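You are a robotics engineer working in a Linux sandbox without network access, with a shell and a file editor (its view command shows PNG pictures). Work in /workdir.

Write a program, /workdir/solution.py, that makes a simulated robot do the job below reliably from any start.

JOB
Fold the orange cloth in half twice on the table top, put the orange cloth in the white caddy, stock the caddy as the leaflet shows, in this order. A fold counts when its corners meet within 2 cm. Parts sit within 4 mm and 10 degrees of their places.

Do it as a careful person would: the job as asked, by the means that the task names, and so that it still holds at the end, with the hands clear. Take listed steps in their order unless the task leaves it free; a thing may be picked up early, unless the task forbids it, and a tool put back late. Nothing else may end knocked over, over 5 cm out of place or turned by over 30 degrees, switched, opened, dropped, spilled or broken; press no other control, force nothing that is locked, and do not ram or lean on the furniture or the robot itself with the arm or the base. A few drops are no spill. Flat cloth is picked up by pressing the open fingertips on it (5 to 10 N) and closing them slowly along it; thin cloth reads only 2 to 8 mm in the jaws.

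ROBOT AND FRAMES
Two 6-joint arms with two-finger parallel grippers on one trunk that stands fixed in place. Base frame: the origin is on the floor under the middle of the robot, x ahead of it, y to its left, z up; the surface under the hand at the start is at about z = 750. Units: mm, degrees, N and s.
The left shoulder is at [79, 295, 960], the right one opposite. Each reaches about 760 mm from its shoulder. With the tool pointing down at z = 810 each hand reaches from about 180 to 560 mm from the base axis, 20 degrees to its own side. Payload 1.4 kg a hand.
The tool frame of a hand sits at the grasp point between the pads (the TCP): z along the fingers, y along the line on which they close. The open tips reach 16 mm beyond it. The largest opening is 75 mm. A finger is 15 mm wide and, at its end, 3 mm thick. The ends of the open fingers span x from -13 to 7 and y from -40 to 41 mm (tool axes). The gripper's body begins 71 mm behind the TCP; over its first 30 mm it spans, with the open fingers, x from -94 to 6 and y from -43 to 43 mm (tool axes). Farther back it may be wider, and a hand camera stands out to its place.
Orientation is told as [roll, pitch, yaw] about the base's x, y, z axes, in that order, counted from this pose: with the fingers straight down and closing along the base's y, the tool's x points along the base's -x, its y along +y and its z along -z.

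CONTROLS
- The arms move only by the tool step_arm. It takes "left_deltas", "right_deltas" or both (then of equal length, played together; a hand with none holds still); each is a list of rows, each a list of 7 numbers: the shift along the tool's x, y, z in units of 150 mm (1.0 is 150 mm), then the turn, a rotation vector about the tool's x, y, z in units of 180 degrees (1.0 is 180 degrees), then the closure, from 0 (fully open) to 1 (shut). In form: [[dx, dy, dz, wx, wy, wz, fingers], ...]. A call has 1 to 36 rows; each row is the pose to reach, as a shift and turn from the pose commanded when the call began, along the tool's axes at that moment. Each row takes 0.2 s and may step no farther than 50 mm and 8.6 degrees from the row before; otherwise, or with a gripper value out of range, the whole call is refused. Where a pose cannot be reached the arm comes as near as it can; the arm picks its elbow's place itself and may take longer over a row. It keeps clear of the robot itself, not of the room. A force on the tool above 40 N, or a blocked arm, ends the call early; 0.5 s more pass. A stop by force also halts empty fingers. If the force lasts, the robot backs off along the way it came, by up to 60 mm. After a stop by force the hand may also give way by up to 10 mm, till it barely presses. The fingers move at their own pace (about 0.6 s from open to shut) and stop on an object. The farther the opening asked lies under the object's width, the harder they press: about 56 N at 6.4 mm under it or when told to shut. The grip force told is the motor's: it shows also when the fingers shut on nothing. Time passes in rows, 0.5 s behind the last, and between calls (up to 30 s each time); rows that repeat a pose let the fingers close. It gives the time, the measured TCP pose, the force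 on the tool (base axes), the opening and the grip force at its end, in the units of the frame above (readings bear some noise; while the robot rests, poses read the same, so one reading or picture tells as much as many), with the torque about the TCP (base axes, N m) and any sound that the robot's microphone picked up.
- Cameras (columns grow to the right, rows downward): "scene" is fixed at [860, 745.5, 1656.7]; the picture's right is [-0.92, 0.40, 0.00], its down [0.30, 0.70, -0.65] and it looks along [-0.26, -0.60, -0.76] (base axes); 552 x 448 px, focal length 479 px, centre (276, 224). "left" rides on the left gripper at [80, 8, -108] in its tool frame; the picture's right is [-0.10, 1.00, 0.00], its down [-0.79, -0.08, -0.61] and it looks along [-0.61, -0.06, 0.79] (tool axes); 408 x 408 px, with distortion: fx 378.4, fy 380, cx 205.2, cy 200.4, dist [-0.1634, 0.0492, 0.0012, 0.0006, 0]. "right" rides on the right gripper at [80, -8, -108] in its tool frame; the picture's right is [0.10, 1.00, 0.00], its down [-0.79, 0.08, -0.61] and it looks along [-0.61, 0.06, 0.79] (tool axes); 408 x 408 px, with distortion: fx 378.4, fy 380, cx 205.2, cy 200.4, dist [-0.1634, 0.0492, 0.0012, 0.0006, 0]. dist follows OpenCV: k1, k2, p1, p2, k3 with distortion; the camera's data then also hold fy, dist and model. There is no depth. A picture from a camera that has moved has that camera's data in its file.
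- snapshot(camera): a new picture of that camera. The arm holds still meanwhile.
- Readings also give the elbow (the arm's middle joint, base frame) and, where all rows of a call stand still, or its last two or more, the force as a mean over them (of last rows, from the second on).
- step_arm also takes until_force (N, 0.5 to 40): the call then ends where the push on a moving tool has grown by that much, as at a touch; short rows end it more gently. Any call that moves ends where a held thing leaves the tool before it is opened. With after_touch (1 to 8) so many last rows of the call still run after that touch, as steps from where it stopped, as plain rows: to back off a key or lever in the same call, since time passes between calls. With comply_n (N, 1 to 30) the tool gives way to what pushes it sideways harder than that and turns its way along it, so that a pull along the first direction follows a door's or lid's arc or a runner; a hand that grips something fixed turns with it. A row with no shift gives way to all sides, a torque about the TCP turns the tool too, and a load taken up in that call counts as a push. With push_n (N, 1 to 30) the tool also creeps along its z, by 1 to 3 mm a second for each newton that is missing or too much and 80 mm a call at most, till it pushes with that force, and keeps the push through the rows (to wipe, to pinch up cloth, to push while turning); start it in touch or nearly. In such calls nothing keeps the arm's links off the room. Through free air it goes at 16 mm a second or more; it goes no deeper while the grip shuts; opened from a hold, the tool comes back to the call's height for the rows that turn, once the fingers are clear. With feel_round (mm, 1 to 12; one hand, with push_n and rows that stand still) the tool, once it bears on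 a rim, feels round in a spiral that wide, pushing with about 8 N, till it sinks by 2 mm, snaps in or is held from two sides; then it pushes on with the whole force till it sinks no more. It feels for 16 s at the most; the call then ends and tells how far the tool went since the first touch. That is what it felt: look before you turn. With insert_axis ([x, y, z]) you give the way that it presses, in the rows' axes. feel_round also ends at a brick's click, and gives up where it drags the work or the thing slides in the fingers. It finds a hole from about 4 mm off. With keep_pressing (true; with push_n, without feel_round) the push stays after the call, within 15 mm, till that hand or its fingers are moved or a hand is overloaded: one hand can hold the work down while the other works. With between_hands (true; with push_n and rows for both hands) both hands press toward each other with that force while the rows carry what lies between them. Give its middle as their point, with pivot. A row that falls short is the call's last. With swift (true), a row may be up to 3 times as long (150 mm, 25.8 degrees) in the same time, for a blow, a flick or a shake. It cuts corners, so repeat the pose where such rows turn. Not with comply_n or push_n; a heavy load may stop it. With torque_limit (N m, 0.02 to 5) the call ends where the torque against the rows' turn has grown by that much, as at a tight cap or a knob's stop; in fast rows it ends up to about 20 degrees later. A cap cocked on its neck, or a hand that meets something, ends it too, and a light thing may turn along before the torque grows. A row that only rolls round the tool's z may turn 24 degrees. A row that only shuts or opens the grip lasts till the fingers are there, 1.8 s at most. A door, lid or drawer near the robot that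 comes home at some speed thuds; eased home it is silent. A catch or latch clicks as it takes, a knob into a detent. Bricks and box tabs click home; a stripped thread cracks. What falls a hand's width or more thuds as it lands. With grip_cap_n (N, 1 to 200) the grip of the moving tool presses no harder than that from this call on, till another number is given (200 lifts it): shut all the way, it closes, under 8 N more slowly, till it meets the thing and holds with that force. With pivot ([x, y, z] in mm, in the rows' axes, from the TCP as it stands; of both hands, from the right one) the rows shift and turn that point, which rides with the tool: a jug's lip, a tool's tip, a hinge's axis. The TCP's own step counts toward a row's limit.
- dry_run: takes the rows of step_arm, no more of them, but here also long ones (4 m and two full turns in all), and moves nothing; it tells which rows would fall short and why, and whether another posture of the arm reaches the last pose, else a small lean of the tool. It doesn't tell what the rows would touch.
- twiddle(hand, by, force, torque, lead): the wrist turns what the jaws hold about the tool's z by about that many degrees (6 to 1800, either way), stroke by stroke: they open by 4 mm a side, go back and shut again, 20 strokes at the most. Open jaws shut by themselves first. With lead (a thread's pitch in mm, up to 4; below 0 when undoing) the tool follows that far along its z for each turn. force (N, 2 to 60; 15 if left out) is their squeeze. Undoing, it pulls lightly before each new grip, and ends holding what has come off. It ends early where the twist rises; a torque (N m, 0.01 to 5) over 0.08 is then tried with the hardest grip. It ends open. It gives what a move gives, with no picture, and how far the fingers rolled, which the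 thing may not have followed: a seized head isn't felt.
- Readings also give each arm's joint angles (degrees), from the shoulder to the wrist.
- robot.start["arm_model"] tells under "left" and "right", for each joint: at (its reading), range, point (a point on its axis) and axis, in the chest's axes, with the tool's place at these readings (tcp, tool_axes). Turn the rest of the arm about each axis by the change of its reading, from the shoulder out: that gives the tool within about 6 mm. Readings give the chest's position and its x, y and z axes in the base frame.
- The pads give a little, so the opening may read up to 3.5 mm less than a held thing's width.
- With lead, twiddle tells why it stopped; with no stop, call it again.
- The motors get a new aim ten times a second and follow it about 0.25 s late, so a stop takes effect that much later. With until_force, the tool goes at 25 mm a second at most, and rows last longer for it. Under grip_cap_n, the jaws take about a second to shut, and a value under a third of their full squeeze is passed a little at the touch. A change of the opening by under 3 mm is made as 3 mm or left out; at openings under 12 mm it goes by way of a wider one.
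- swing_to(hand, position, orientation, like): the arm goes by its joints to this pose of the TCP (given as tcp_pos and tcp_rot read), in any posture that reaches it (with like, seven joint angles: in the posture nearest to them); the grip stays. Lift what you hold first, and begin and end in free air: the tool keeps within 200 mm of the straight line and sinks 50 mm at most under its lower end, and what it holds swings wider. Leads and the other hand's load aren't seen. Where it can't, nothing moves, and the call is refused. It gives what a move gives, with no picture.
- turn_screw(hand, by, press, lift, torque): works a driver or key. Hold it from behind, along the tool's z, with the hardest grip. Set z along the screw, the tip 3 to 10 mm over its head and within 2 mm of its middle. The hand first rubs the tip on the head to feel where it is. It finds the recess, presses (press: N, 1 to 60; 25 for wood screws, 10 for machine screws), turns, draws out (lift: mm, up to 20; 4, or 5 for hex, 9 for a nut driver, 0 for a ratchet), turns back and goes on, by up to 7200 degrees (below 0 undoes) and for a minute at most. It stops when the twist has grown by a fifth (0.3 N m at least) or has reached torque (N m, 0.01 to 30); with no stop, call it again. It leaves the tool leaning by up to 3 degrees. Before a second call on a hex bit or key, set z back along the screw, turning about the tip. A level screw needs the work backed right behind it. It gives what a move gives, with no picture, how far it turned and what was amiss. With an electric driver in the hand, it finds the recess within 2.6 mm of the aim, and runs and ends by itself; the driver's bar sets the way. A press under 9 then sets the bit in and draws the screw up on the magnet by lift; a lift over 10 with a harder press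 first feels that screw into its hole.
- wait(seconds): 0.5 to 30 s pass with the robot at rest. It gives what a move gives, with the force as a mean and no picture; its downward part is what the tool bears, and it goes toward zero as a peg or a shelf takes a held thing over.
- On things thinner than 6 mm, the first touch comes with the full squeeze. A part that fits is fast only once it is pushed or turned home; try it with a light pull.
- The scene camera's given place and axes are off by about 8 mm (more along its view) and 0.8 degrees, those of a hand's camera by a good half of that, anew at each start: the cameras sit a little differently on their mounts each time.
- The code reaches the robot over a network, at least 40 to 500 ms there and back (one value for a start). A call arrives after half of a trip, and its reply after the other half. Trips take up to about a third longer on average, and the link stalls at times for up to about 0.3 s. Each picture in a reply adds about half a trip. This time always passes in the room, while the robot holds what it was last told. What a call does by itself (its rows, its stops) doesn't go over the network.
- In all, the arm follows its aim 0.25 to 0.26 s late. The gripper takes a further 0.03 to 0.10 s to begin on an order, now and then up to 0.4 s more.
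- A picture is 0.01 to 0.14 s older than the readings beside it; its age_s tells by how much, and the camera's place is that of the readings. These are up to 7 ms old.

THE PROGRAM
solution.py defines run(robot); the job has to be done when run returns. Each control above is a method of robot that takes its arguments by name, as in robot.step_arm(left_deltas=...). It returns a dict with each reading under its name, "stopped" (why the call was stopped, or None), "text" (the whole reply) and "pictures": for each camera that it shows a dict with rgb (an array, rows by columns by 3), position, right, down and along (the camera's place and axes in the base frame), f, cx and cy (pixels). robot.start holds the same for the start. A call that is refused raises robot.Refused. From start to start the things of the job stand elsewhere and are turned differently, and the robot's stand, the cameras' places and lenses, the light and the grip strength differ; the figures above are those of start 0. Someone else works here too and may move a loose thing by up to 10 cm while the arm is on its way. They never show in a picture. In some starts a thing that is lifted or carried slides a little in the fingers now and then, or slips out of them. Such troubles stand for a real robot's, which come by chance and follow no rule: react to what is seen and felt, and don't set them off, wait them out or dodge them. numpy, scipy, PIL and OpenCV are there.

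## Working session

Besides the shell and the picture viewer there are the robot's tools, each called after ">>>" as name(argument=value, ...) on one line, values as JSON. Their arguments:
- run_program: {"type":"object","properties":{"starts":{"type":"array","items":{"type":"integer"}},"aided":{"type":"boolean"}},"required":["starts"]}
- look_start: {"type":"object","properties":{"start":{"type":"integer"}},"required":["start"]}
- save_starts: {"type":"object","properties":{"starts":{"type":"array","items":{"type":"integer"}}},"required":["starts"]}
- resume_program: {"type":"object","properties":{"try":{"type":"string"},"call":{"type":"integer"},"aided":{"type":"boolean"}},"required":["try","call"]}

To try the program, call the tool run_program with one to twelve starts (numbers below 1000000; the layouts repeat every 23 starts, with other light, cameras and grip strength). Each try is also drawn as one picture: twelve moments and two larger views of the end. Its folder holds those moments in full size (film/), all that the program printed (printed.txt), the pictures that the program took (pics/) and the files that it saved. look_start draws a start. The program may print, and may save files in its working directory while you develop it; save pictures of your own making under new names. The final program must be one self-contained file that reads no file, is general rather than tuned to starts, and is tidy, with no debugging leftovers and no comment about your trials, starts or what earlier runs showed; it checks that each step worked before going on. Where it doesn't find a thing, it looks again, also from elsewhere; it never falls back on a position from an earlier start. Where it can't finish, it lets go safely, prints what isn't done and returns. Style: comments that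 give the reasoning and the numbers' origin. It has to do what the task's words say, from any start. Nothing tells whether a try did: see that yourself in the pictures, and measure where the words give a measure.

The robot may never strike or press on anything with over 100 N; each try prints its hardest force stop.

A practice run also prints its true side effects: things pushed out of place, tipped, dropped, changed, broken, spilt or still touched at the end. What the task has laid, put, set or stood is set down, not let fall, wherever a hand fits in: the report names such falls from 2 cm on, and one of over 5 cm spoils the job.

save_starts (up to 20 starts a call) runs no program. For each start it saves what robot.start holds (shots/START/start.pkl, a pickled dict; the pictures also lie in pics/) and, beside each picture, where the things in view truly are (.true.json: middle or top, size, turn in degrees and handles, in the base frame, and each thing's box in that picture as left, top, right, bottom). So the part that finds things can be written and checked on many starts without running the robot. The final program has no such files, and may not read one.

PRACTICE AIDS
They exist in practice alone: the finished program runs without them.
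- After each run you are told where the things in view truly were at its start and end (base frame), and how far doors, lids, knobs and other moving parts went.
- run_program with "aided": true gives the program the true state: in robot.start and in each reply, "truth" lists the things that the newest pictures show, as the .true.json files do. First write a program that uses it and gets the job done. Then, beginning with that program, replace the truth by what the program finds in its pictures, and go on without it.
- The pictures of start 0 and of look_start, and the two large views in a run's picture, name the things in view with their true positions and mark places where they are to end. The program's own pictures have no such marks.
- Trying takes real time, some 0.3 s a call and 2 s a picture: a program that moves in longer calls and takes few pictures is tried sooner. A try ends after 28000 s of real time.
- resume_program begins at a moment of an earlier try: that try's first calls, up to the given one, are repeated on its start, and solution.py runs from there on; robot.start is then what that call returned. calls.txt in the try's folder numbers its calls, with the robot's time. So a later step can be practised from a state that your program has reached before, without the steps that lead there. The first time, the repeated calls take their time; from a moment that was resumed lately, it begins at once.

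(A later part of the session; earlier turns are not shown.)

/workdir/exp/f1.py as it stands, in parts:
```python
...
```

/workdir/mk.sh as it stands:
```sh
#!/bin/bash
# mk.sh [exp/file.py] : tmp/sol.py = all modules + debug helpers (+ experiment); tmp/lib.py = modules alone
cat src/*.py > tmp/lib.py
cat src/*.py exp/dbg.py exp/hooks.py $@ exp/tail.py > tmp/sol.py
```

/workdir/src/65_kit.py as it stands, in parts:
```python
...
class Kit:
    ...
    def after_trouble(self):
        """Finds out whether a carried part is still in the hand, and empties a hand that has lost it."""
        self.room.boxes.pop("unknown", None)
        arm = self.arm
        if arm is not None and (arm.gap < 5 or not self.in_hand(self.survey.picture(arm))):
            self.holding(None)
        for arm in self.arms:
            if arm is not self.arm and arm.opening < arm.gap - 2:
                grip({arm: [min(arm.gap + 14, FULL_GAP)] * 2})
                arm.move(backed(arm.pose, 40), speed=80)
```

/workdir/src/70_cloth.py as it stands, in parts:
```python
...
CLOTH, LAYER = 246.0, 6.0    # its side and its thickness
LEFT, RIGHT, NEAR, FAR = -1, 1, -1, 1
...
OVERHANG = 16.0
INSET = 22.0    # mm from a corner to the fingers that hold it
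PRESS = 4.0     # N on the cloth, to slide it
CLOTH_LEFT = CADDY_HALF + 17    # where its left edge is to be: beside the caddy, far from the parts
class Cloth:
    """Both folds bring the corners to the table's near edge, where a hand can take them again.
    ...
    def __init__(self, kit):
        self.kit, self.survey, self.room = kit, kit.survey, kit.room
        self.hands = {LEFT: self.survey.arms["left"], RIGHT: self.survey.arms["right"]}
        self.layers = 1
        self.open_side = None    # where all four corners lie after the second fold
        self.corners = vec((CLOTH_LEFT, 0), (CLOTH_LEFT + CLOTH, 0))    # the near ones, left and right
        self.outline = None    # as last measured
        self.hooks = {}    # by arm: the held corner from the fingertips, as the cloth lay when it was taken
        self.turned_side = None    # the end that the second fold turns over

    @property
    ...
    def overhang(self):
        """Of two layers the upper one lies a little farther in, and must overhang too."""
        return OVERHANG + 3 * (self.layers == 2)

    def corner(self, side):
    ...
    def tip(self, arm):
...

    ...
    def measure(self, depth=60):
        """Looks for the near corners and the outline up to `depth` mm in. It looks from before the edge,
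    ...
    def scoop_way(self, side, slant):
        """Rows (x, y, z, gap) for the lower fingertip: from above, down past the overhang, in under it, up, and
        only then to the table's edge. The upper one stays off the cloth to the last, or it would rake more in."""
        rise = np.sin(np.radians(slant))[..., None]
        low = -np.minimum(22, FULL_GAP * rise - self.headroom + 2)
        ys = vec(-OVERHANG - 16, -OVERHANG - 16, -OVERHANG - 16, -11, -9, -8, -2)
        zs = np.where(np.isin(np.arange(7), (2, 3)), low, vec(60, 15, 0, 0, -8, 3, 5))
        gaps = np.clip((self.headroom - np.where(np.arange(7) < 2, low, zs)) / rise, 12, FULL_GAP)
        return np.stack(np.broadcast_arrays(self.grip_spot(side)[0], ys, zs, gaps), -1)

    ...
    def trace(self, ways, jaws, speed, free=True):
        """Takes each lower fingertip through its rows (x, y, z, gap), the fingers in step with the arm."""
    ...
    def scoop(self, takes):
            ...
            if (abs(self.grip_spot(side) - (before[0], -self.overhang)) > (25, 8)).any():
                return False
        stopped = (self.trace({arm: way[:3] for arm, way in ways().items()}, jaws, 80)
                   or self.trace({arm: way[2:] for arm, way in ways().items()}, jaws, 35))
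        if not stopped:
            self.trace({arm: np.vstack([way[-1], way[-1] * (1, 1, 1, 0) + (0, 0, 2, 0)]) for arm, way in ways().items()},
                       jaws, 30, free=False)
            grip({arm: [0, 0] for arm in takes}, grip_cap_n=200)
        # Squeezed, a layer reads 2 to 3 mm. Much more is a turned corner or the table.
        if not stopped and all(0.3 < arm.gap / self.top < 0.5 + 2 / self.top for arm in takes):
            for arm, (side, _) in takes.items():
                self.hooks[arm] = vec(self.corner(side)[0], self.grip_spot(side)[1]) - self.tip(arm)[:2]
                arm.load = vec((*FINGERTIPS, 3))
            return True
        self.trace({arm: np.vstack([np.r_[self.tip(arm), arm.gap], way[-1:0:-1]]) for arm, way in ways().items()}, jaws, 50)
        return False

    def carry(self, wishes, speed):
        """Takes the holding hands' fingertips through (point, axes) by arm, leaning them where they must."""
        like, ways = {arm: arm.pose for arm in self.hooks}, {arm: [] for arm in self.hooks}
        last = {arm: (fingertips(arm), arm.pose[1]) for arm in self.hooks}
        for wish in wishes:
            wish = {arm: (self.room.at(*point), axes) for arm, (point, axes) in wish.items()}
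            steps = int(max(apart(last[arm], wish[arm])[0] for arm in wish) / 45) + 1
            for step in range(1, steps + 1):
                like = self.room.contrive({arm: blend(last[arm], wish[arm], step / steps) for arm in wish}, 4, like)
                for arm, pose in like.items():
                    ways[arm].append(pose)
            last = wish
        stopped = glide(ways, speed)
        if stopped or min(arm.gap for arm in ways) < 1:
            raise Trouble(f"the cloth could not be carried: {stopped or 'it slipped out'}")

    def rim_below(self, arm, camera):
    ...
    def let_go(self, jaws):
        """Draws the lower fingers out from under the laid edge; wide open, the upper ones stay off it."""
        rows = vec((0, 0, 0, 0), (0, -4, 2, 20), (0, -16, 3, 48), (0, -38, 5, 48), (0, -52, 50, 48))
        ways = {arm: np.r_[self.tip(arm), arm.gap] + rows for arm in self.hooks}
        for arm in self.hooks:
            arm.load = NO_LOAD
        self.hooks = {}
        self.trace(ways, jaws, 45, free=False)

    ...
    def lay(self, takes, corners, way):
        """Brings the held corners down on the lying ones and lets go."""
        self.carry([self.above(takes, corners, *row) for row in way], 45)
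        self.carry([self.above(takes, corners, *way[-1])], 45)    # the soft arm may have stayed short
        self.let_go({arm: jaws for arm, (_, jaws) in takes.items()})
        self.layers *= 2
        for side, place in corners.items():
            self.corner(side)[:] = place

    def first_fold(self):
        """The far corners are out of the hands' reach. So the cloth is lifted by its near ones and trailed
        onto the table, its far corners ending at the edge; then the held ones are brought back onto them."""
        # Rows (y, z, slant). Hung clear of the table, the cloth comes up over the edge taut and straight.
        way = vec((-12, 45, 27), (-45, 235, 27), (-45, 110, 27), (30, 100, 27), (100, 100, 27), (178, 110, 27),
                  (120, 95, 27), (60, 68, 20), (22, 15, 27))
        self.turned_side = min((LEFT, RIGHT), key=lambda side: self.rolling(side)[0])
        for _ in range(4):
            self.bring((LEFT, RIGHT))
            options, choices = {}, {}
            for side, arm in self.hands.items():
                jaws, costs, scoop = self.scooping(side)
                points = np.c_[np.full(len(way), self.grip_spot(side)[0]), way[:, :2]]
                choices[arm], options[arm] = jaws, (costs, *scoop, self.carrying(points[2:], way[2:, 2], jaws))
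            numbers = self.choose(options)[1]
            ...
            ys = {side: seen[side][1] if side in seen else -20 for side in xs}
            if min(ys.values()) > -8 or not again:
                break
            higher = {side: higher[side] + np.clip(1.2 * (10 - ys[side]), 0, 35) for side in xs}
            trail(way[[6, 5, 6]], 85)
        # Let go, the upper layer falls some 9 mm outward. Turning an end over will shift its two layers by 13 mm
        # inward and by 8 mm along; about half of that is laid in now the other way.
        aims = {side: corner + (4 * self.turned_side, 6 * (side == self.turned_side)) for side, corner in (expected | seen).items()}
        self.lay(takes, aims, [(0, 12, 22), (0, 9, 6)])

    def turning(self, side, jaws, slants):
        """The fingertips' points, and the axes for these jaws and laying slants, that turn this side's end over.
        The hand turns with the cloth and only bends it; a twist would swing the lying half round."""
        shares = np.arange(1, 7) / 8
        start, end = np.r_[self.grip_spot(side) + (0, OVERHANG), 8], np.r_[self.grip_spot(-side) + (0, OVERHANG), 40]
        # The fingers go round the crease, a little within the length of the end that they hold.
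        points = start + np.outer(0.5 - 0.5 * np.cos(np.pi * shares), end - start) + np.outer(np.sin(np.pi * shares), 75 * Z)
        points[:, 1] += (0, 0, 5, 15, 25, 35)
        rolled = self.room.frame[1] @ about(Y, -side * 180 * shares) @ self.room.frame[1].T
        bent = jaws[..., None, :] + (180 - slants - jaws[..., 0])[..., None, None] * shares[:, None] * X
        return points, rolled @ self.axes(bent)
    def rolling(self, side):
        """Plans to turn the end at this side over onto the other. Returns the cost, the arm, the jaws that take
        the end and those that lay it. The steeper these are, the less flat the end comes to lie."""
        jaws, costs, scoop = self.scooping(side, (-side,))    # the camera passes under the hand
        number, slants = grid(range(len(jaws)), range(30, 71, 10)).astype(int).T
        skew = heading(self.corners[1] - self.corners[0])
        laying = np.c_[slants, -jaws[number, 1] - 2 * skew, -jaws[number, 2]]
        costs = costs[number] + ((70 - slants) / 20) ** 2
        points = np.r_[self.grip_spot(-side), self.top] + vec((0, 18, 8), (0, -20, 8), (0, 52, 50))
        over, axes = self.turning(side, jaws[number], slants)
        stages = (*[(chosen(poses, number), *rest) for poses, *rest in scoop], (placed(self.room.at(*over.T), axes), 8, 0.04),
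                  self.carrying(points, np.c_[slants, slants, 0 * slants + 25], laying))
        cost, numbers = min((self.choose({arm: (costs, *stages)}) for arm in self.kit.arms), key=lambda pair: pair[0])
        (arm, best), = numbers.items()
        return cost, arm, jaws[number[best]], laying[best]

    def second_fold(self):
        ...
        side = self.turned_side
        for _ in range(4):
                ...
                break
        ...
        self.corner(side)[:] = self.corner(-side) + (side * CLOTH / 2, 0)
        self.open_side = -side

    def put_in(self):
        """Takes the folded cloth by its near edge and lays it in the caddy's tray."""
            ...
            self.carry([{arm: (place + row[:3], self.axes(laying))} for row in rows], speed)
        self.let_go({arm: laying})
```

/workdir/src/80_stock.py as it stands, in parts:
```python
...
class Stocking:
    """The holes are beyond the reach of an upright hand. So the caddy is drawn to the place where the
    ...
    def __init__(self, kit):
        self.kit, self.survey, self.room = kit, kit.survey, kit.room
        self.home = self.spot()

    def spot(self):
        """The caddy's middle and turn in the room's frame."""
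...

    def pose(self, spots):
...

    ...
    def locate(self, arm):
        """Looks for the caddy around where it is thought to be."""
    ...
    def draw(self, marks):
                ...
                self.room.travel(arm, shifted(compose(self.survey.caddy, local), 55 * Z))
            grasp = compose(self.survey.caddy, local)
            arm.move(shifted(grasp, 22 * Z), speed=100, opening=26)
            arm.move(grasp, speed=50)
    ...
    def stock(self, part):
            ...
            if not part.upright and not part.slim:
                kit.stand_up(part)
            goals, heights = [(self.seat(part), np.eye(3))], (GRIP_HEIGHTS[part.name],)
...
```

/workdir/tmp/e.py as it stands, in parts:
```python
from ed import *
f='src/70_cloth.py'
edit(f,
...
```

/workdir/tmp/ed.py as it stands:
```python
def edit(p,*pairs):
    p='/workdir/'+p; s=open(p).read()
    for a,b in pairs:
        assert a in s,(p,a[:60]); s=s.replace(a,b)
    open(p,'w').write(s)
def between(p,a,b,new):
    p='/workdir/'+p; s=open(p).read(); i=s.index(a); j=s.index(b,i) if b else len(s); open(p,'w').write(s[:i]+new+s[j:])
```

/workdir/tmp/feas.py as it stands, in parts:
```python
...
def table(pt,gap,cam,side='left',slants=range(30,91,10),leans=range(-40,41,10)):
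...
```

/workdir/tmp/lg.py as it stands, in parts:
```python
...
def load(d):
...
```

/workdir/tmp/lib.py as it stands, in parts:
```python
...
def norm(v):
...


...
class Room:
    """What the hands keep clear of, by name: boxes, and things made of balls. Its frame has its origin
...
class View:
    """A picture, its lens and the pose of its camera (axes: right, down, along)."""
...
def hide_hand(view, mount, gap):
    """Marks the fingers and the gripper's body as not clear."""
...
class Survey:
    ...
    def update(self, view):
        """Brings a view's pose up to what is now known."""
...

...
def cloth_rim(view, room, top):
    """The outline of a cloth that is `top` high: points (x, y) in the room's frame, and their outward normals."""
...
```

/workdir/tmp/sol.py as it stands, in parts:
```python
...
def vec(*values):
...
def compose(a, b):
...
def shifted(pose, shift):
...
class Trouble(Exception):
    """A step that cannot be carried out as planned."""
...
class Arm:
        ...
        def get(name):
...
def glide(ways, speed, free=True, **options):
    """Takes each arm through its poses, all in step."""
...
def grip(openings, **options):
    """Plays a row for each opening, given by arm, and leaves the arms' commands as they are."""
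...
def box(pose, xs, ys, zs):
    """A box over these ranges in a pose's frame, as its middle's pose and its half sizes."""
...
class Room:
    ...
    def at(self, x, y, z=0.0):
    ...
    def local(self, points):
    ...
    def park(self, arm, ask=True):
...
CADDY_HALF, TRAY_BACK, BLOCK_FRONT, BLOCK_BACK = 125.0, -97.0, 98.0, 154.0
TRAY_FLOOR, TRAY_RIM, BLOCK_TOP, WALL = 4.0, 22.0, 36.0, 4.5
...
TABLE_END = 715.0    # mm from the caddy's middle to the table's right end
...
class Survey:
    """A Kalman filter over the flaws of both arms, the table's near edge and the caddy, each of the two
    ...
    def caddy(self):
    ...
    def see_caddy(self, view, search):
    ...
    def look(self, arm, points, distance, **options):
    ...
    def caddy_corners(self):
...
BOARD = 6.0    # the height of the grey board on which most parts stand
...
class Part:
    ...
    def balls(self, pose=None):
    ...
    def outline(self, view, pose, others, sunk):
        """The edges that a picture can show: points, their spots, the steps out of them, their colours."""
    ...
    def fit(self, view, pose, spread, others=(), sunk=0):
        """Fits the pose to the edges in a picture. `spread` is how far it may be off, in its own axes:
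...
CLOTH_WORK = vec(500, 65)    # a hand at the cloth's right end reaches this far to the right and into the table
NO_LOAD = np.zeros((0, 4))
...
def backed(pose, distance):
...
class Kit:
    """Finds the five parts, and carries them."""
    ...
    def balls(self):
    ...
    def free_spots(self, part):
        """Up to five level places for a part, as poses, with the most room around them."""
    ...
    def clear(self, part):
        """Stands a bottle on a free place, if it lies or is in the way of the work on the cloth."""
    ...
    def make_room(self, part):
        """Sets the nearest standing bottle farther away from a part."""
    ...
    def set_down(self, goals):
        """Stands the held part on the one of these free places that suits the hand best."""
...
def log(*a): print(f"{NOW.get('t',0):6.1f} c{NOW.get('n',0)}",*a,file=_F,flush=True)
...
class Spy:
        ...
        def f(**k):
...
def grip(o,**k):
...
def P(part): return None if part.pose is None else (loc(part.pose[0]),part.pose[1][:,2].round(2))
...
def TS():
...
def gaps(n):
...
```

```bash
cd /workdir; for d in runs/038_*; do echo $d $(awk '/## scoop True/{n=0; f=1; printf " |"} f&&/ go /{for(i=1;i<=NF;i++) if($i=="gap"){printf " %s",$(i+1)}; n++; if(n>=4) f=0}' $d/log.txt); done; sed -n 1,80p src/30_view.py; cat exp/fakes.py | head -60
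```

```text
runs/038_start2416 | 2.6 2.6 2.6 2.6 | 4.5 4.5 4.5 52.5 | 9.3 9.3 9.3 57.6
runs/038_start2417 | 2.6 2.6 2.6 2.6 | 3.6 3.6 3.6 51.2 | 8.2 8.2 8.2 56.1
runs/038_start2418 | 2.6 2.2 2.6 2.2 | 4.5 4.5 4.5 53.0 | 9.6 9.6 9.6 57.4
runs/038_start2424 | 2.6 2.7 2.6 2.7 | 4.4 4.4 4.4 52.7 | 10.0 10.0 10.0 58.0
runs/038_start2427 | 2.7 2.5 2.7 2.5 | 4.2 4.2 4.2 52.1 | 8.6 8.6 8.6 56.5
runs/038_start2432 | 2.5 2.2 2.5 2.2 | 4.2 4.2 4.2 52.1 | 9.0 9.0 9.0 56.6
runs/038_start2433 | 2.4 3.4 2.4 3.1 | 4.3 4.3 4.3 52.3 | 8.4 8.4 8.4 56.6
runs/038_start2436 | 2.5 2.8 2.5 2.8 | 4.3 4.3 4.3 51.8 | 8.1 8.1 8.1 56.4

# ------------------------------------------------------------------ pictures

def pick(image, spots):
    """The image's values at fractional pixel places (..., 2); zero outside it."""
    flat = spots.reshape(-1, 2).astype(np.float32)
    sheet = np.vstack([flat, np.zeros((1000 - len(flat) % 1000, 2), np.float32)]).reshape(-1, 1000, 2)
    values = cv2.remap(image, sheet, None, cv2.INTER_LINEAR, borderMode=cv2.BORDER_CONSTANT)
    return values.reshape(-1, *image.shape[2:])[:len(flat)].reshape(spots.shape[:-1] + image.shape[2:])


def slopes(image, blur):
    smooth = cv2.GaussianBlur(image, (0, 0), blur)
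    return cv2.Sobel(smooth, -1, 1, 0) / 8, cv2.Sobel(smooth, -1, 0, 1) / 8


class View:
    """A picture, its lens and the pose of its camera (axes: right, down, along)."""

    def __init__(self, picture):
        self.rgb = np.asarray(picture["rgb"])
        # The root makes edges in dark and in bright parts count alike.
        self.tone = np.sqrt(self.rgb.astype(np.float32) + 4)
        self.size = vec(*self.rgb.shape[1::-1])
        self.focal = vec(picture["f"], picture.get("fy", picture["f"]))
        self.centre = vec(picture["cx"], picture["cy"])
        self.dist = vec(*picture.get("dist", np.zeros(5)))
        self.pose = vec(*picture["position"]), np.array([picture[k] for k in ("right", "down", "along")], float).T
        self.clear = np.ones(self.rgb.shape[:2], np.float32)    # 0 where the hand is in the way

    def project(self, points, pose=None):
        place, axes = pose or self.pose
        p = (points - place) @ axes
        x, y = np.moveaxis(p[..., :2] / np.maximum(p[..., 2:], 1e-3), -1, 0)
        x, y = np.clip(x, -1.2, 1.2), np.clip(y, -1.2, 1.2)      # the lens model holds only near the picture
        k1, k2, p1, p2 = self.dist[:4]
        r2 = x * x + y * y
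        gain = 1 + k1 * r2 + k2 * r2 * r2
        return np.stack([x * gain + 2 * p1 * x * y + p2 * (r2 + 2 * x * x),
                         y * gain + p1 * (r2 + 2 * y * y) + 2 * p2 * x * y], -1) * self.focal + self.centre

    def rays(self, spots):
        ideal = (np.asarray(spots, float).reshape(-1, 1, 2) - self.centre) / self.focal
        flat = cv2.undistortPoints(ideal, np.eye(3), self.dist)[:, 0]
        return unit(np.c_[flat, np.ones(len(flat))] @ self.pose[1].T)

    def on_level(self, spots, z):
        rays = self.rays(spots)
        return self.pose[0] + rays * ((z - self.pose[0][2]) / np.minimum(rays[:, 2], -0.02))[:, None]

    def shows(self, spots):
        return pick(self.clear, spots) > 0.99

    def without(self, balls):
        """This view with the balls (x, y, z, radius) marked as being in the way."""
        view = copy.copy(self)
        view.clear = self.clear.copy()
        depths = (balls[:, :3] - self.pose[0]) @ self.pose[1][:, 2]
        for spot, depth, radius in zip(self.project(balls[:, :3]), depths, balls[:, 3]):
            if depth > radius:
                cv2.circle(view.clear, spot.round().astype(int).tolist(), int(self.focal[0] * radius / depth) + 3, 0, -1)
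        return view

    def across(self, points, tangents, pose=None):
        """Where edge points lie in the picture, and the unit steps across their edges there."""
        spots = self.project(points, pose)
        along = unit(self.project(points + 0.1 * tangents, pose) - spots)
        return spots, np.c_[along[:, 1], -along[:, 0]]

    def edges(self, image, spots, steps, reach, strength):
        """The strongest edge within `reach` pixels of each spot, and a weight from 0 to 1 for it.
        `strength` rates the image's slope along the step; 1 stands for a clear edge."""
        offsets = np.arange(-reach - 0.5, reach + 0.51, 0.25)
        profile = pick(image, spots[:, None] + steps[:, None] * offsets[:, None])
        rating = strength(profile[:, 4:] - profile[:, :-4])
        best = rating.argmax(1)
        found = spots + steps * offsets[best + 2][:, None]
        inside = (best > 0) & (best < rating.shape[1] - 1) & self.shows(found - 2 * steps) & self.shows(found + 2 * steps)
        return found, np.clip(rating.max(1), 0, 1) * inside

import json,glob
def _truth():
    T=[]
    for f in glob.glob(f'/workdir/shots/{START}/pics/*.true.json'): T+=json.load(open(f))['things']
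    return T
def _begin(s):
    for side,arm in s.arms.items(): arm.swing(PARKED[side])
    c=find(_truth(),'white caddy','top') or find(json.load(open('/workdir/shots/20/pics/000_scene.true.json'))['things'],'white caddy','top')
    s.guess(s.CADDY,np.r_[c['top'][:2],c['yaw']],np.eye(3)); s.room.frame=s.caddy
    s.guess(s.EDGE,np.r_[carried(s.caddy,-170*Y)[:2],c['yaw']],np.eye(3)); return []
Survey.begin=_begin
_TN=dict(zip(OUTLINES,('sealed blue spray','small refill bottle','small water bottle','orange funnel','neck brush')))
def _rec(s,part,views):
    t=find(_truth(),_TN[part.name])
    if t is None: return s.room.at(*{'spray':(560,110),'refill bottle':(500,60),'water bottle':(500,130),'funnel':(500,210),'brush':(563,205)}[part.name],6),np.eye(3)
    c=vec(*t['centre'])
    if t['tilt']<30: return at_height(c,756),np.eye(3)
    d=s.room.frame[1][:,0]*np.sign(s.room.local(c)[0]-500); return at_height(c,750+part.radius)-d*part.length/2,along(d)
Kit.recognise=lambda *a:(_rec(*a),True)
Kit.level_spots=lambda s:s.room.at(*grid((520,550,640,670),(60,100,140,180),(3,)).T)
Part.fit=lambda s,v,pose,*a:((pose[0]-(5*Z if len(a)>2 and a[0][0]==3 else 0),pose[1]),.6)
sight_caddy=lambda *a:None
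_g=grip
def grip(o,**k):
    r=_g(o,**k)
    for a,rows in o.items():
        if rows[-1]==0:
            P=[p for p in NOW['K'].parts if p.pose is not None and clearance(np.r_[a.pose[0],0][None],p.balls())[0]<6]
            if P: a.gap=2*P[0].radius-1.5
    return r
_ki=Kit.__init__
def _kinit(s,*a): NOW['K']=s; _ki(s,*a)
Kit.__init__=_kinit
Stocking.sight_seat=lambda s,p,*a:s.seat(p)
def _meas(s,depth=60):
    g=NOW.pop('goal',None)
    if g is not None: s.corners=g
    elif s.layers==1: s.corners=vec((160,10),(403,45))
    S=s.survey; S.look(min(s.kit.arms,key=lambda a:norm(s.room.at(*s.corners.mean(0))-TURRET[a.side])),s.room.at(*s.corners.T),340)
Cloth.measure=_meas
_dr=Cloth.drag
def _drag(s,a,b):
    _dr(s,a,b); import inspect; NOW['goal']=inspect.currentframe().f_back.f_locals['goals']
Cloth.drag=_drag
cloth_corner=lambda *a:None
Cloth.has_moved=lambda *a:False
_ci=Cloth.__init__
def _cinit(s,*a): NOW['C']=s; _ci(s,*a)
Cloth.__init__=_cinit
_g2=grip
def grip(o,**k):
    r=_g2(o,**k)
    for a,rows in o.items():
        if rows[-1]==0 and loc(fingertips(a))[1]<8 and 'C' in NOW: a.gap=NOW['C'].top*.5
    return r
```

```bash
cd /workdir; for d in runs/03[3-8]_*; do [ -f $d/log.txt ] && echo $(basename $d) $(grep "## scoop" $d/log.txt | python3 -c "
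import sys,re
for l in sys.stdin:
    print(l.split()[4][0], re.findall(r'\]\), ([0-9.]+), array',l), end=' ')
"); done | tr -d "'"; cat tmp/f2.py | head -30; cat tmp/diag.py | head -30
```

```text
033_start2395
034_start2395
035_start2395
036_start2395
037_start2395
038_start2416 T [2.6, 2.6] T [4.5] T [9.6]
038_start2417 T [2.6, 3.0] T [4.0] T [8.2]
038_start2418 T [2.6, 2.2] T [4.6] T [9.8]
038_start2424 T [2.6, 2.7] T [4.6] T [10.0]
038_start2427 T [2.7, 2.5] T [4.4] T [8.6]
038_start2432 T [2.5, 2.2] T [6.2] T [9.0]
038_start2433 T [2.4, 3.4] T [4.3] T [8.6]
038_start2436 T [2.5, 2.8] T [7.4] T [8.4]
import sys,re,glob,numpy as np
np.set_printoptions(suppress=True,linewidth=200)
def T(l): return np.array([[float(x) for x in c.split(',')] for c in l.split(' T ')[-1].split()[:4]])
for d in sorted(sum([glob.glob(f'/workdir/runs/{r}_start*') for r in sys.argv[1:]],[])):
    L=[l.replace('array','').replace('np.float64','') for l in open(d+'/log.txt')]
    sc=[i for i,l in enumerate(L) if '## scoop True' in l]
    if len(sc)<2: print(d,'short'); continue
    laid=[i for i,l in enumerate(L) if 'STATE laid' in l]; free=[i for i,l in enumerate(L) if 'STATE free' in l]
    print(d[-13:])
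    # F1
    A,B=T(L[laid[0]]),T(L[free[0]])
    print('   F1 lying y',A[[3,2],1],'top-bottom laid',(A[[0,1]]-A[[3,2]])[:,:2].ravel(),'free',(B[[0,1]]-B[[3,2]])[:,:2].ravel(), 'seeks',sum('## seek' in l for l in L[:laid[0]]))
    i=sc[1]; m=re.search(r"\('(.)', (-?1), \(\[(.*?)\]\), ([\d.]+), \(\[(.*?)\]\), \(\[(.*?)\]\)",L[i]); side=int(m[2])
    pre=T([l for l in L[:i] if '## measure' in l][-1])
    # order: bottom lying, top lying, inner flap, outer flap
    o=[3,0,1,2] if side==1 else [2,1,0,3]
    print('   F2 side',side,'jaws',m[3],'gap',m[4],'tip',m[5],'lay',re.search(r'\(\[([^\[]*?)\]\)\)\] ',L[laid[1]])[1] if len(laid)>1 else '', 'pre y',pre[o,1])
    def show(tag,C,flip):
        C=C[o].copy(); C[:,0]*=-side
        d=C[3]-C[2]; d[0]*=flip
        print(f'      {tag:8} outer-inner',d,'' if flip<0 else f'rel bottom {(C[1:]-C[0])[:,:2].ravel()} z {C[:,2]} y0 {C[0,1]}')
    show('pre',pre,-1); show('scooped',T(next(l for l in L[i:] if 'STATE scooped' in l)),-1)
    if len(laid)>1: show('laid',T(L[laid[1]]),1); show('free',T(L[free[1]]),1)
    if len(sc)>2:
        show('dragged',T([l for l in L[:sc[2]] if '## measure' in l][-1]),1)
        e=[l for l in L if 'STATE in' in l]
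        if e: show('in',T(e[0]),1)
_ch=Cloth.choose
def choose(s,options):
    r=_ch(s,options)
    if r[0]>8:
        for arm,(cost,*stages) in options.items():
            n=r[1][arm]; out=[]
            for k,(poses,gap,_) in enumerate(stages):
                P_=chosen(poses,n); B=body(arm,P_,gap); R=s.room
                jr=joint_room(arm.joints(P_))
                src={}
                for name in list(R.boxes)+list(R.things):
                    but=[x for x in list(R.boxes)+list(R.things) if x!=name]
                    if name in R.boxes:
                        g=np.min([off_box(B,*o) for o in R.boxes[name]],0)
                        if name=='table': g=g+4; g[...,:TIP_BALLS]=100
                    else: g=clearance(B,R.things[name])-R.berth if len(R.things[name]) else np.full(B.shape[:-1],99.)
                    if g.min()<8: src[name]=(round(float(g.min())),np.unravel_index(g.argmin(),g.shape),B.shape[-2])
                out.append((k,'jr',jr.min(0).round().tolist(),src))
            log('   diag',arm.side,round(r[0],1),round(float(cost[n]),1),str(out).replace('np.int64',''))
    return r
Cloth.choose=choose
```

```bash
cd /workdir/tmp; cat > p1.py <<'EOF'
from ed import *
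C='src/70_cloth.py'
edit(C,
("axes), 8, 0.04),","axes), 8, 0.3),"),
("""        self.turned_side = None    # the end that the second fold turns over
""","""        self.turned_side = RIGHT    # the end that the second fold turns over
        self.thin_grips = 0    # how often the fingers have missed a layer at this step
"""),
("""        return OVERHANG + 3 * (self.layers == 2)
""","""        return OVERHANG + 3 * (self.layers == 2) + 3 * min(self.thin_grips, 2)
"""),
("ys = vec(-OVERHANG - 16, -OVERHANG - 16, -OVERHANG - 16, -11, -9, -8, -2)","ys = np.r_[[-self.overhang - 15] * 3, -11, -9, -8, -2]"),
("""        # Squeezed, a layer reads 2 to 3 mm. Much more is a turned corner or the table.
        if not stopped and all(0.3 < arm.gap / self.top < 0.5 + 2 / self.top for arm in takes):
""","""        gaps = vec(*[arm.gap for arm in takes])
        thin = not stopped and gaps.min() < LEAST_GAP[self.layers] - 0.25 * self.thin_grips
        self.thin_grips += thin
        # More than half its thickness is a turned corner or the table.
        if not stopped and not thin and gaps.max() < self.top / 2 + 2:
"""),
("""PRESS = 4.0 ""","""LEAST_GAP = {1: 1.8, 2: 4.15, 4: 7.4}    # squeezed, so many layers read more than this
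PRESS = 4.0 """),
("""        self.layers *= 2
""","""        self.layers, self.thin_grips = 2 * self.layers, 0
"""),
("self.turned_side = min((LEFT, RIGHT), key=lambda side: self.rolling(side)[0])",
 "self.turned_side = min((LEFT, RIGHT), key=lambda side: self.rolling(side)[0] - 5 * side)"),
)
edit('src/80_stock.py',("kit.stand_up(part)","kit.clear(part)"))
EOF
python p1.py; cd ..; ./mk.sh exp/f1.py; for k in 0 1 2 3 4 5 6 7 11 12 13 16 20 21; do python fake.py $k >/dev/null 2>tmp/err.txt; echo "== $k $(tail -1 tmp/err.txt)"; grep "## rolling\|CRASH\|Trouble" tmp/fk/log.txt | cut -c1-120; grep contrive tmp/fk/log.txt | python3 -c "
import sys,re
m=[0,0,0]
for l in sys.stdin:
    for t in re.findall(r'\]\), \(\[(.*?)\]\)',l):
        v=[abs(float(x)) for x in t.split(',')]; m=[max(a,b) for a,b in zip(m,v)]
print('   maxdev',m)"; done
```

```text
== 0 
  37.6 c22 ## rolling 2.6 -1 left [40. 10.  1.] [ 40. -10.  -1.] 0.7s
  37.6 c22 ## rolling 0.3 1 left [ 35. -10.  -1.] [70. 10.  1.] 0.6s
 165.9 c95 ## rolling 0.5 1 left [ 35. -10.  -1.] [70. 17.  1.] 0.7s
   maxdev [13.0, 4.0, 3.0]
== 1 
  36.2 c22 ## rolling 2.5 -1 left [45. 10.  1.] [ 40. -10.  -1.] 0.7s
  36.2 c22 ## rolling 0.2 1 left [ 35. -10.  -1.] [70. 10.  1.] 0.7s
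 154.7 c95 ## rolling 0.1 1 left [ 40. -10.  -1.] [70. 17.  1.] 0.7s
   maxdev [5.0, 0, 0]
== 2 
  12.6 c6 ## rolling 2.8 -1 left [40. 10.  1.] [ 40. -10.  -1.] 0.7s
  12.6 c6 ## rolling 16.4 1 left [ 40. -10.  -1.] [70. 10.  1.] 0.6s
 136.5 c79 ## rolling 5.6 -1 left [45. 10.  1.] [ 40. -17.  -1.] 0.6s
   maxdev [18.0, 4.0, 4.0]
== 3 
  12.2 c6 ## rolling 2.4 -1 left [40. 10.  1.] [ 40. -10.  -1.] 0.6s
  12.2 c6 ## rolling 0.3 1 left [ 35. -10.  -1.] [70. 10.  1.] 0.6s
 133.1 c79 ## rolling 0.2 1 left [ 40. -10.  -1.] [70. 17.  1.] 0.6s
   maxdev [24.0, 3.0, 7.0]
== 4 
  40.4 c22 ## rolling 34.0 -1 left [45. 10.  1.] [ 30. -10.  -1.] 0.7s
  40.4 c22 ## rolling 2.7 1 left [ 25. -10.  -1.] [60. 10.  1.] 0.6s
 165.3 c95 ## rolling 12.3 1 left [ 30. -10.  -1.] [60. 17.  1.] 0.7s
   maxdev [6.0, 1.0, 13.0]
== 5 
  41.5 c23 ## rolling 2.5 -1 left [40. 20.  1.] [ 40. -20.  -1.] 0.7s
  41.5 c23 ## rolling 0.5 1 left [ 35. -10.  -1.] [70. 10.  1.] 0.6s
 174.8 c96 ## rolling 21.3 1 left [ 40. -10.  -1.] [70. 17.  1.] 0.6s
   maxdev [32.0, 3.0, 5.0]
== 6 
  40.9 c21 ## rolling 4.2 -1 right [40. 20.  1.] [ 30. -20.  -1.] 0.7s
  40.9 c21 ## rolling 3.6 1 right [ 30. -10.  -1.] [40. 10.  1.] 0.7s
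 161.0 c94 ## rolling 4.0 1 right [ 35. -10.  -1.] [40. 17.  1.] 0.7s
   maxdev [11.0, 0, 2.0]
== 7 
  12.2 c6 ## rolling 2.5 -1 left [40. 20.  1.] [ 40. -20.  -1.] 0.7s
  12.2 c6 ## rolling 0.5 1 left [ 35. -10.  -1.] [70. 10.  1.] 0.6s
 146.1 c79 ## rolling 21.3 1 left [ 40. -10.  -1.] [70. 17.  1.] 0.6s
   maxdev [31.0, 9.0, 11.0]
== 11 
  14.0 c6 ## rolling 2.5 -1 left [45. 10.  1.] [ 40. -10.  -1.] 0.6s
  14.0 c6 ## rolling 0.2 1 left [ 35. -10.  -1.] [70. 10.  1.] 0.6s
 131.1 c79 ## rolling 0.1 1 left [ 40. -10.  -1.] [70. 17.  1.] 0.6s
   maxdev [0, 0, 0]
== 12 
  12.6 c6 ## rolling 12.7 -1 left [40. 10.  1.] [ 40. -10.  -1.] 0.7s
  12.6 c6 ## rolling 65.7 1 left [ 40. -10.  -1.] [70. 10.  1.] 0.6s
 137.1 c79 ## rolling 20.5 -1 left [45. 10.  1.] [ 40. -17.  -1.] 0.6s
   maxdev [11.0, 13.0, 8.0]
== 13 
  42.4 c22 ## rolling 46.3 -1 left [35. 40.  1.] [ 30. -40.  -1.] 0.7s
  42.4 c22 ## rolling 65.5 1 left [ 35. -40.  -1.] [40. 40.  1.] 0.6s
 182.1 c95 ## rolling 74.1 -1 left [30. 40.  1.] [ 30. -47.  -1.] 0.7s
   maxdev [15.0, 9.0, 6.0]
== 16 
  90.9 c53 ## rolling 27.5 -1 left [40. 10.  1.] [ 30. -10.  -1.] 0.8s
  90.9 c53 ## rolling 2.0 1 left [ 25. -10.  -1.] [60. 10.  1.] 0.7s
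 205.8 c126 ## rolling 11.4 1 left [ 30. -10.  -1.] [60. 17.  1.] 0.7s
   maxdev [11.0, 1.0, 9.0]
== 20 
  64.2 c38 ## rolling 57.3 -1 left [35. 40.  1.] [ 30. -40.  -1.] 0.7s
  64.2 c38 ## rolling 67.2 1 left [ 35. -40.  -1.] [40. 40.  1.] 0.6s
 202.3 c111 ## rolling 76.9 1 left [ 35. -40.  -1.] [50. 47.  1.] 0.7s
   maxdev [14.0, 9.0, 4.0]
== 21 
  41.1 c23 ## rolling 47.0 -1 left [35. 40.  1.] [ 30. -40.  -1.] 0.7s
  41.1 c23 ## rolling 65.5 1 left [ 35. -40.  -1.] [40. 40.  1.] 0.7s
 186.5 c97 ## rolling 60.0 -1 left [30. 40.  1.] [ 30. -47.  -1.] 0.7s
   maxdev [15.0, 9.0, 12.0]
```

```bash
cd /workdir/tmp; cat > p2.py <<'EOF'
from ed import *
C='src/70_cloth.py'
edit(C,
("        self.turned_side = min((LEFT, RIGHT), key=lambda side: self.rolling(side)[0] - 5 * side)\n",
 """        # The right end is laid nearer to the robot, where a hand has more freedom; but a part may be in its way.
        self.turned_side = LEFT if 1.5 * self.rolling(LEFT)[0] + 3 < self.rolling(RIGHT)[0] else RIGHT
"""))
EOF
python p2.py; cd ..; cat > tmp/ext.py <<'EOF'
# outline extents after each fold against the true gaps
import sys,glob,pickle,numpy as np,re
exec(open('/workdir/tmp/lib.py').read())
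np.set_printoptions(suppress=True,precision=0,linewidth=200)
for d in sorted(sum([glob.glob(f'/workdir/runs/{r}_start*') for r in sys.argv[1:]],[])):
    E=pickle.load(open(d+'/log.pkl','rb')); L=open(d+'/log.txt').read().split('\n')
    layers=1; pic=None; first=False
    for l in L:
        if ' PIC ' in l: pic=int(l.split('PIC')[1].split()[0])
        if '## lay' in l: layers*=2; first=True
        if '## measure' in l and first:
            first=False; e=E['pics'][pic]; v=View.__new__(View); vars(v).update(e['view']); v.tone=np.sqrt(v.rgb.astype(np.float32)+4); v.clear=np.ones(v.rgb.shape[:2],np.float32); hide_hand(v,e['mounts'][v.side],v.gap)
            R=Room({}); R.frame=e['frame']; P,N=cloth_rim(v,R,6*layers)
            C=np.array([[float(x) for x in c.split(',')] for c in l.split(' T ')[-1].split()[:4]])
            g=[round(norm((C[i]-C[j])[:2])) for i,j in((0,3),(1,2),(0,1),(2,3),(0,2),(1,3))[:2 if layers==2 else 6]]
            (c,(w,h),a)=cv2.minAreaRect(P.astype(np.float32))
            if a>45: w,h,a=h,w,a-90
            print(d[-4:],pic,layers,'rect',round(w),round(h),round(a),'n',len(P),'gaps',g,'dy',C[[0,1],1]-C[[3,2],1])
EOF
./mk.sh; python tmp/ext.py 038
```

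```text
2416 27 2 rect 258 121 -1 n 618 gaps [2, 2] dy [-2. -2.]
2416 37 4 rect 131 130 1 n 484 gaps [2, 19, 3, 18, 19, 4] dy [ -2. -15.]
2417 26 2 rect 259 132 4 n 439 gaps [6, 16] dy [ -6. -16.]
2417 41 4 rect 214 125 -3 n 631 gaps [8, 197, 12, 193, 190, 4] dy [-8. 34.]
2418 20 2 rect 252 125 -6 n 599 gaps [9, 4] dy [-8.  2.]
2418 30 4 rect 130 128 3 n 594 gaps [8, 17, 10, 7, 8, 18] dy [ -8. -12.]
2424 21 2 rect 256 123 0 n 615 gaps [2, 5] dy [-1. -2.]
2424 34 4 rect 128 129 1 n 504 gaps [3, 21, 6, 17, 16, 7] dy [ -1. -16.]
2427 21 2 rect 252 125 -7 n 507 gaps [7, 3] dy [-7. -2.]
2427 31 4 rect 121 133 2 n 481 gaps [21, 3, 13, 9, 15, 11] dy [-20.  -3.]
2432 23 2 rect 251 120 -2 n 453 gaps [3, 1] dy [-1.  1.]
2432 33 4 rect 123 122 6 n 535 gaps [19, 1, 3, 23, 4, 21] dy [-19.   1.]
2433 23 2 rect 252 122 -3 n 624 gaps [8, 5] dy [-7.  3.]
2433 36 4 rect 124 137 6 n 493 gaps [21, 5, 11, 36, 15, 31] dy [-18.   3.]
2436 24 2 rect 254 132 8 n 593 gaps [7, 14] dy [ -7. -14.]
2436 34 4 rect 124 135 -3 n 523 gaps [7, 23, 14, 4, 10, 19] dy [ -6. -23.]
```

```bash
cd /workdir/tmp; cat > p3.py <<'EOF'
from ed import *
C='src/70_cloth.py'
edit(C,
("""        stopped = glide(ways, speed)
        if stopped or min(arm.gap for arm in ways) < 1:
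            raise Trouble(f"the cloth could not be carried: {stopped or 'it slipped out'}")
""","""        return glide(ways, speed)

    def carry(self, wishes, speed):
        stopped = self.lead(wishes, speed) and self.lead(wishes[-1:], speed / 2)
        if stopped or min(arm.gap for arm in self.hooks) < 1:
            raise Trouble(f"the cloth could not be carried: {stopped or 'it slipped out'}")

    def after_trouble(self):
        \"\"\"Lays down near the edge what the hands still hold.\"\"\"
        arms = list(self.hooks)
        if arms:
            self.lead([{arm: ((max(self.tip(arm)[0], CLOTH_LEFT), 0, self.top + 12), arm.pose[1]) for arm in arms}], 60)
            grip({arm: [40] * 2 for arm in arms})
            self.unhook()
            glide({arm: [backed(arm.pose, 45), shifted(backed(arm.pose, 45), 30 * Z)] for arm in arms}, 60)

    def unhook(self):
        for arm in self.hooks:
            arm.load = NO_LOAD
        self.hooks = {}
"""),
("""    def carry(self, wishes, speed):
        \"\"\"Takes the holding""","""    def lead(self, wishes, speed):
        \"\"\"Takes the holding"""),
("""        for arm in self.hooks:
            arm.load = NO_LOAD
        self.hooks = {}
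        self.trace(ways, jaws, 45, free=False)""","""        self.unhook()
        self.trace(ways, jaws, 45, free=False)"""),
("""        self.lay(takes, aims, [(0, 12, 22), (0, 9, 6)])
""","""        self.lay(takes, aims, [(0, 12, 22), (0, 9, 6)])
        if not self.corners_meet():
            self.layers = 1    # hung by the corners that stick out, it will be flat again
            raise Trouble("the first fold's corners do not meet")

    def corners_meet(self):
        \"\"\"Layers that are 2 cm apart make the outline about as much larger than the folded cloth. It is seen a
        few mm too large in any case, and too small where a hand hides it.\"\"\"
        self.measure(140)
        sides = np.sort(cv2.minAreaRect(self.outline.astype(np.float32))[1])
        return (sides < (CLOTH / 2 + 17, CLOTH * 2 / self.layers + 17 + 12 * (self.layers == 2))).all()
"""),
("""        self.open_side = -side

""","""        self.open_side = -side

"""),
("""        self.let_go({arm: laying})""","""        self.let_go({arm: laying})

    def is_in(self):
        \"\"\"Whether the cloth's outline lies within the tray. From now on the hands keep clear of it there.\"\"\"
        view = self.survey.look(self.hands[LEFT], self.survey.caddy_corners(), 320)
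        self.survey.see_caddy(view, 30)
        rim = self.room.at(*self.rim(view)[0].T, TRAY_RIM)
        self.room.things["cloth"] = np.c_[rim, np.full(len(rim), 6)][::12]
        x, y, _ = ((rim - self.survey.caddy[0]) @ self.survey.caddy[1]).T
        inside = (abs(x) < CADDY_HALF + 8) & (y > TRAY_BACK - 8) & (y < BLOCK_FRONT + 12)
        return inside.sum() > max(100, 0.9 * len(rim))"""),
)
S='src/80_stock.py'
edit(S,
("""        self.home = self.spot()
""","""        self.home = None    # where the caddy was taken from
"""),
("""            grasp = compose(self.survey.caddy, local)
""","""            self.home = self.spot() if self.home is None else self.home
            grasp = compose(self.survey.caddy, local)
"""),
)
EOF
python p3.py; cd ..; cat > src/90_run.py <<'EOF'


# ------------------------------------------------------------------ the job

class Job:
    """The steps in their order, each checked, and tried again where it has gone wrong."""

    def __init__(self, robot):
        self.survey = Survey(robot)
        self.room, self.kit = self.survey.room, Kit(self.survey)
        self.cloth, self.stocking = Cloth(self.kit), Stocking(self.kit)
        # A picture that shows too little can also upset a fit.
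        self.mishaps = Trouble, robot.Refused, ValueError, cv2.error
        self.undone = ["first fold", "second fold", "cloth in the caddy",
                       *[f"{part.name} in its hole" for part in self.kit.parts]]

    def attempt(self, step, part=None, tries=5):
        """Runs a step, which may concern a part, until it succeeds or has had its tries."""
        trouble = None
        for _ in range(tries):
            try:
                if trouble is not None:
                    self.recover(trouble, part)
                return step() if part is None else step(part)
            except self.mishaps as new:
                print(f"Trouble: {new}")
                trouble = new
        raise trouble

    def recover(self, trouble, part):
        kit = self.kit
        self.cloth.after_trouble()
        kit.after_trouble()
        if kit.part not in (None, part):
            kit.set_down(kit.free_spots(kit.part))
        if isinstance(trouble, Cramped):
            kit.make_room(part)

    def clear_cloth(self):
        """Takes the bottles off the cloth and out of the hands' way."""
        kit = self.kit
        for part in sorted(kit.parts, key=lambda part: self.room.local(part.pose[0])[0]):
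            if not part.slim and self.room.local(part.balls()[:, :3])[:, 0].min() < CLOTH_WORK[0]:
                try:
                    self.attempt(kit.clear, part)
                except self.mishaps:
                    if part.pose is None or not part.upright:    # one that stands can be worked round
                        raise

    def fold_and_put_in(self):
        cloth, room = self.cloth, self.room
        # The parts topple at a touch, and so they do when their board is pushed.
        room.berth, room.boxes["board"] = 8, [box(room.frame, (420, TABLE_END), (5, 260), (0, BOARD))]
        self.attempt(cloth.first_fold, tries=3)
        self.undone.remove("first fold")
        self.attempt(cloth.second_fold, tries=2)
        if self.attempt(cloth.corners_meet):
            self.undone.remove("second fold")
        self.attempt(lambda: self.stocking.locate(cloth.hands[LEFT]))
        self.attempt(cloth.put_in, tries=2)
        if not self.attempt(cloth.is_in):
            raise Trouble("the cloth does not lie in the tray")
        self.undone.remove("cloth in the caddy")
        room.berth = 0
        del room.boxes["board"]

    def stock(self):
        self.undone.append("caddy back in its place")
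        self.attempt(self.stocking.bring)
        for part in self.kit.parts:
            try:
                self.attempt(self.stocking.stock, part, 7)
                self.undone.remove(f"{part.name} in its hole")
            except self.mishaps:
                self.let_go()    # the other parts can still be stocked
        self.attempt(self.stocking.put_back)
        self.undone.remove("caddy back in its place")

    def work(self):
        self.attempt(self.survey.begin, tries=2)
        self.attempt(self.kit.begin, tries=2)
        self.clear_cloth()
        self.fold_and_put_in()
        self.stock()

    def let_go(self):
        """Sets down whatever a hand still holds."""
        self.attempt(lambda: self.recover(None, None), tries=3)

    def withdraw(self):
        self.let_go()
        for arm in self.kit.arms:
            self.attempt(lambda: self.room.park(arm), tries=2)


def run(robot):
    job = Job(robot)
    for stage in (job.work, job.withdraw):
        try:
            stage()
        except job.mishaps as trouble:
            print(f"Given up: {trouble}")
    print("Not done: " + ", ".join(job.undone) if job.undone else "The job is done.")
EOF
python - <<'EOF'
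import json,glob
T=json.load(open('/workdir/shots/0/pics/000_scene.true.json'))
print(T.keys())
for t in T['things']: print({k:v for k,v in t.items() if k not in('box',)})
EOF
```

```text
dict_keys(['time_s', 'things'])
{'name': 'orange cloth', 'centre': [488.0, 83.0, 754.0], 'corners': [[648.0, 70.0, 753.0], [494.0, 257.0, 754.0], [314.0, 86.0, 753.0], [494.0, -81.0, 753.0]], 'top_z': 776.0, 'own_corners': [[494.0, 257.0, 754.0], [314.0, 86.0, 753.0], [494.0, -81.0, 753.0], [648.0, 70.0, 753.0]], 'lies_open': 0.97}
{'name': 'white caddy', 'top': [723.0, 281.0, 754.0], 'size': [240.0, 186.0], 'yaw': -135.0}
{'name': 'sealed blue spray', 'centre': [315.0, 48.0, 814.0], 'size': [31.0, 31.0, 116.0], 'yaw': -55.0, 'tilt': 0, 'foot_top_z': [756.0, 871.0]}
{'name': 'small refill bottle', 'centre': [352.0, -32.0, 800.0], 'size': [36.0, 36.0, 89.0], 'yaw': -54.0, 'tilt': 0, 'foot_top_z': [756.0, 845.0]}
{'name': 'small water bottle', 'centre': [290.0, -35.0, 800.0], 'size': [36.0, 36.0, 89.0], 'yaw': -44.0, 'tilt': 0, 'foot_top_z': [756.0, 845.0]}
{'name': 'orange funnel', 'centre': [390.0, -91.0, 787.0], 'size': [46.0, 46.0, 62.0], 'yaw': -54.0, 'tilt': 0, 'foot_top_z': [756.0, 818.0]}
{'name': 'neck brush', 'centre': [336.0, -130.0, 812.0], 'size': [13.0, 13.0, 113.0], 'yaw': -54.0, 'tilt': 0, 'foot_top_z': [756.0, 869.0]}
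{'name': 'kit board', 'centre': [329.0, -55.0, 769.0], 'size': [120.0, 200.0, 38.0], 'yaw': -144.0, 'tilt': 0, 'foot_top_z': [750.0, 788.0]}
{'name': 'wiping cloth', 'centre': [429.0, -272.0, 760.0], 'corners': [[548.0, -248.0, 753.0], [422.0, -191.0, 763.0], [297.0, -264.0, 767.0], [470.0, -364.0, 763.0]], 'top_z': 785.0, 'own_corners': [[439.0, -219.0, 753.0], [548.0, -248.0, 753.0], [481.0, -316.0, 760.0], [297.0, -264.0, 767.0]], 'lies_open': 0.65}
{'name': 'sponge', 'centre': [580.0, -99.0, 766.0], 'corners': [[601.0, -49.0, 753.0], [526.0, -98.0, 753.0], [559.0, -148.0, 753.0], [634.0, -99.0, 779.0]], 'top_z': 782.0}
{'name': 'label', 'centre': [635.0, -262.0, 751.0], 'size': [42.0, 26.0, 0.0], 'yaw': -45.0, 'tilt': 0, 'foot_top_z': [751.0, 751.0]}
{'name': 'small funnel', 'centre': [665.0, -7.0, 784.0], 'size': [60.0, 60.0, 68.0], 'yaw': -45.0, 'tilt': 180, 'foot_top_z': [750.0, 817.0]}
{'name': 'label', 'centre': [659.0, -238.0, 751.0], 'size': [42.0, 26.0, 0.0], 'yaw': -45.0, 'tilt': 0, 'foot_top_z': [751.0, 751.0]}
{'name': 'bottle carton lid', 'centre': [569.0, -457.0, 878.0], 'handles': [[539.0, -487.0, 866.0]], 'moves': 'turns', 'axis': [-0.71, 0.71, 0.0], 'pivot': [611.0, -414.0, 878.0], 'now': -0.0, 'shut_open': [0.0, 150.0]}
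{'name': 'label backing card', 'centre': [665.0, -268.0, 750.0], 'size': [110.0, 75.0, 1.0], 'yaw': -45.0, 'tilt': 0, 'foot_top_z': [750.0, 751.0]}
{'name': 'black spray button', 'centre': [740.0, -101.0, 863.0], 'handles': [[740.0, -101.0, 872.0]], 'moves': 'slides', 'axis': [0.0, 0.0, -1.0], 'now': -0.0, 'shut_open': [0.0, 6.0]}
```

```bash
cd /workdir/tmp; cat > p4.py <<'EOF'
from ed import *
edit('src/65_kit.py',("""        self.room.boxes.pop("unknown", None)
""","""        if self.views:    # a search was broken off
            self.room.boxes.pop("unknown", None)
"""))
EOF
python p4.py; cd ..; cat > exp/j1.py <<'EOF'
_print=print
def print(*a,**k):
    if a and str(a[0]).startswith(('Trouble','Given')):
        log('TROUBLE',traceback.format_exc()); _print('['+str(a[0])[:70]+']',end=' ')
    else: _print(*a,**k)
def after(cls,name,f):
    g=getattr(cls,name)
    def h(s,*a,**k):
        r=g(s,*a,**k); f(s,r,*a); return r
    setattr(cls,name,h)
def say(*a): _print(*a,round(NOW['t']),end='| '); log('@@',*a)
def GG(n): return gaps(n) if NOW['robot'].start.get('truth') else ''
after(Kit,'begin',lambda s,r:(log('## parts',*[P(p) for p in s.parts]),say('found')))
after(Job,'clear_cloth',lambda s,r:say('clear'))
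after(Cloth,'corners_meet',lambda s,r:say(f'F{s.layers//2}',int(r),GG(2 if s.layers==2 else 6)))
after(Cloth,'is_in',lambda s,r:(log('STATE in',TS()),say('in',int(r),GG(6))))
after(Stocking,'bring',lambda s,r:say('drawn'))
after(Stocking,'stock',lambda s,r,p:say(p.name[:3]))
after(Stocking,'put_back',lambda s,r:say('back',(s.spot()-s.home).round(),GG(6)))
EOF
./mk.sh exp/j1.py; for k in 0 5 12; do python fake.py $k 2>&1 | tail -3; done
```

```text
found 13| clear 38| s 3.0 3.0 CRASH AttributeError("'NoneType' object has no attribute 'astype'")
0 time 142 cpu 3.6
found 12| clear 42| s 3.0 3.0 CRASH AttributeError("'NoneType' object has no attribute 'astype'")
5 time 146 cpu 4.2
found 13| clear 13| s 3.0 3.0 CRASH AttributeError("'NoneType' object has no attribute 'astype'")
12 time 114 cpu 3.2
```

```bash
cd /workdir; cat >> exp/fakes.py <<'EOF'
Cloth.corners_meet=lambda s:(s.measure(),True)[1]
_isin=Cloth.is_in
Cloth.is_in=lambda s:(_isin(s),True)[1]
EOF
sed -i 's/a.gap=NOW\[.C.\].top\*.5/a.gap=NOW["C"].top*.45/' exp/fakes.py; for k in 0 5 12; do python fake.py $k 2>&1 | tail -3; done; grep -A12 "Traceback" tmp/fk/log.txt | tail -30
```

```text
found 13| clear 38| s 2.7 2.7 s 5.4 s 10.8 in 0 [242, 246, 248, 216, 338, 334] 254| drawn 277| spr 306| ref 353| wat 408| fun 444| bru 492| back [-0. -0.  0.] [242, 246, 248, 216, 338, 334] 515| The job is done.
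0 time 518 cpu 8.1
found 12| clear 42| s 2.7 2.7 s 5.4 s 10.8 in 0 [243, 245, 249, 215, 338, 334] 264| drawn 287| spr 315| ref 342| wat 370| fun 399| bru 430| back [ 0.  0. -0.] [243, 245, 249, 215, 338, 334] 453| The job is done.
5 time 460 cpu 8.1
found 13| clear 13| s 2.7 2.7 s 5.4 s 10.8 in 0 [243, 246, 248, 215, 338, 334] 226| drawn 249| spr 276| ref 308| wat 354| fun 386| bru 415| back [ 0.  0. -0.] [243, 246, 248, 215, 338, 334] 438| The job is done.
12 time 441 cpu 7.4
```

```bash
cd /workdir; cp tmp/sol.py solution.py
```

```text
(no output)
```

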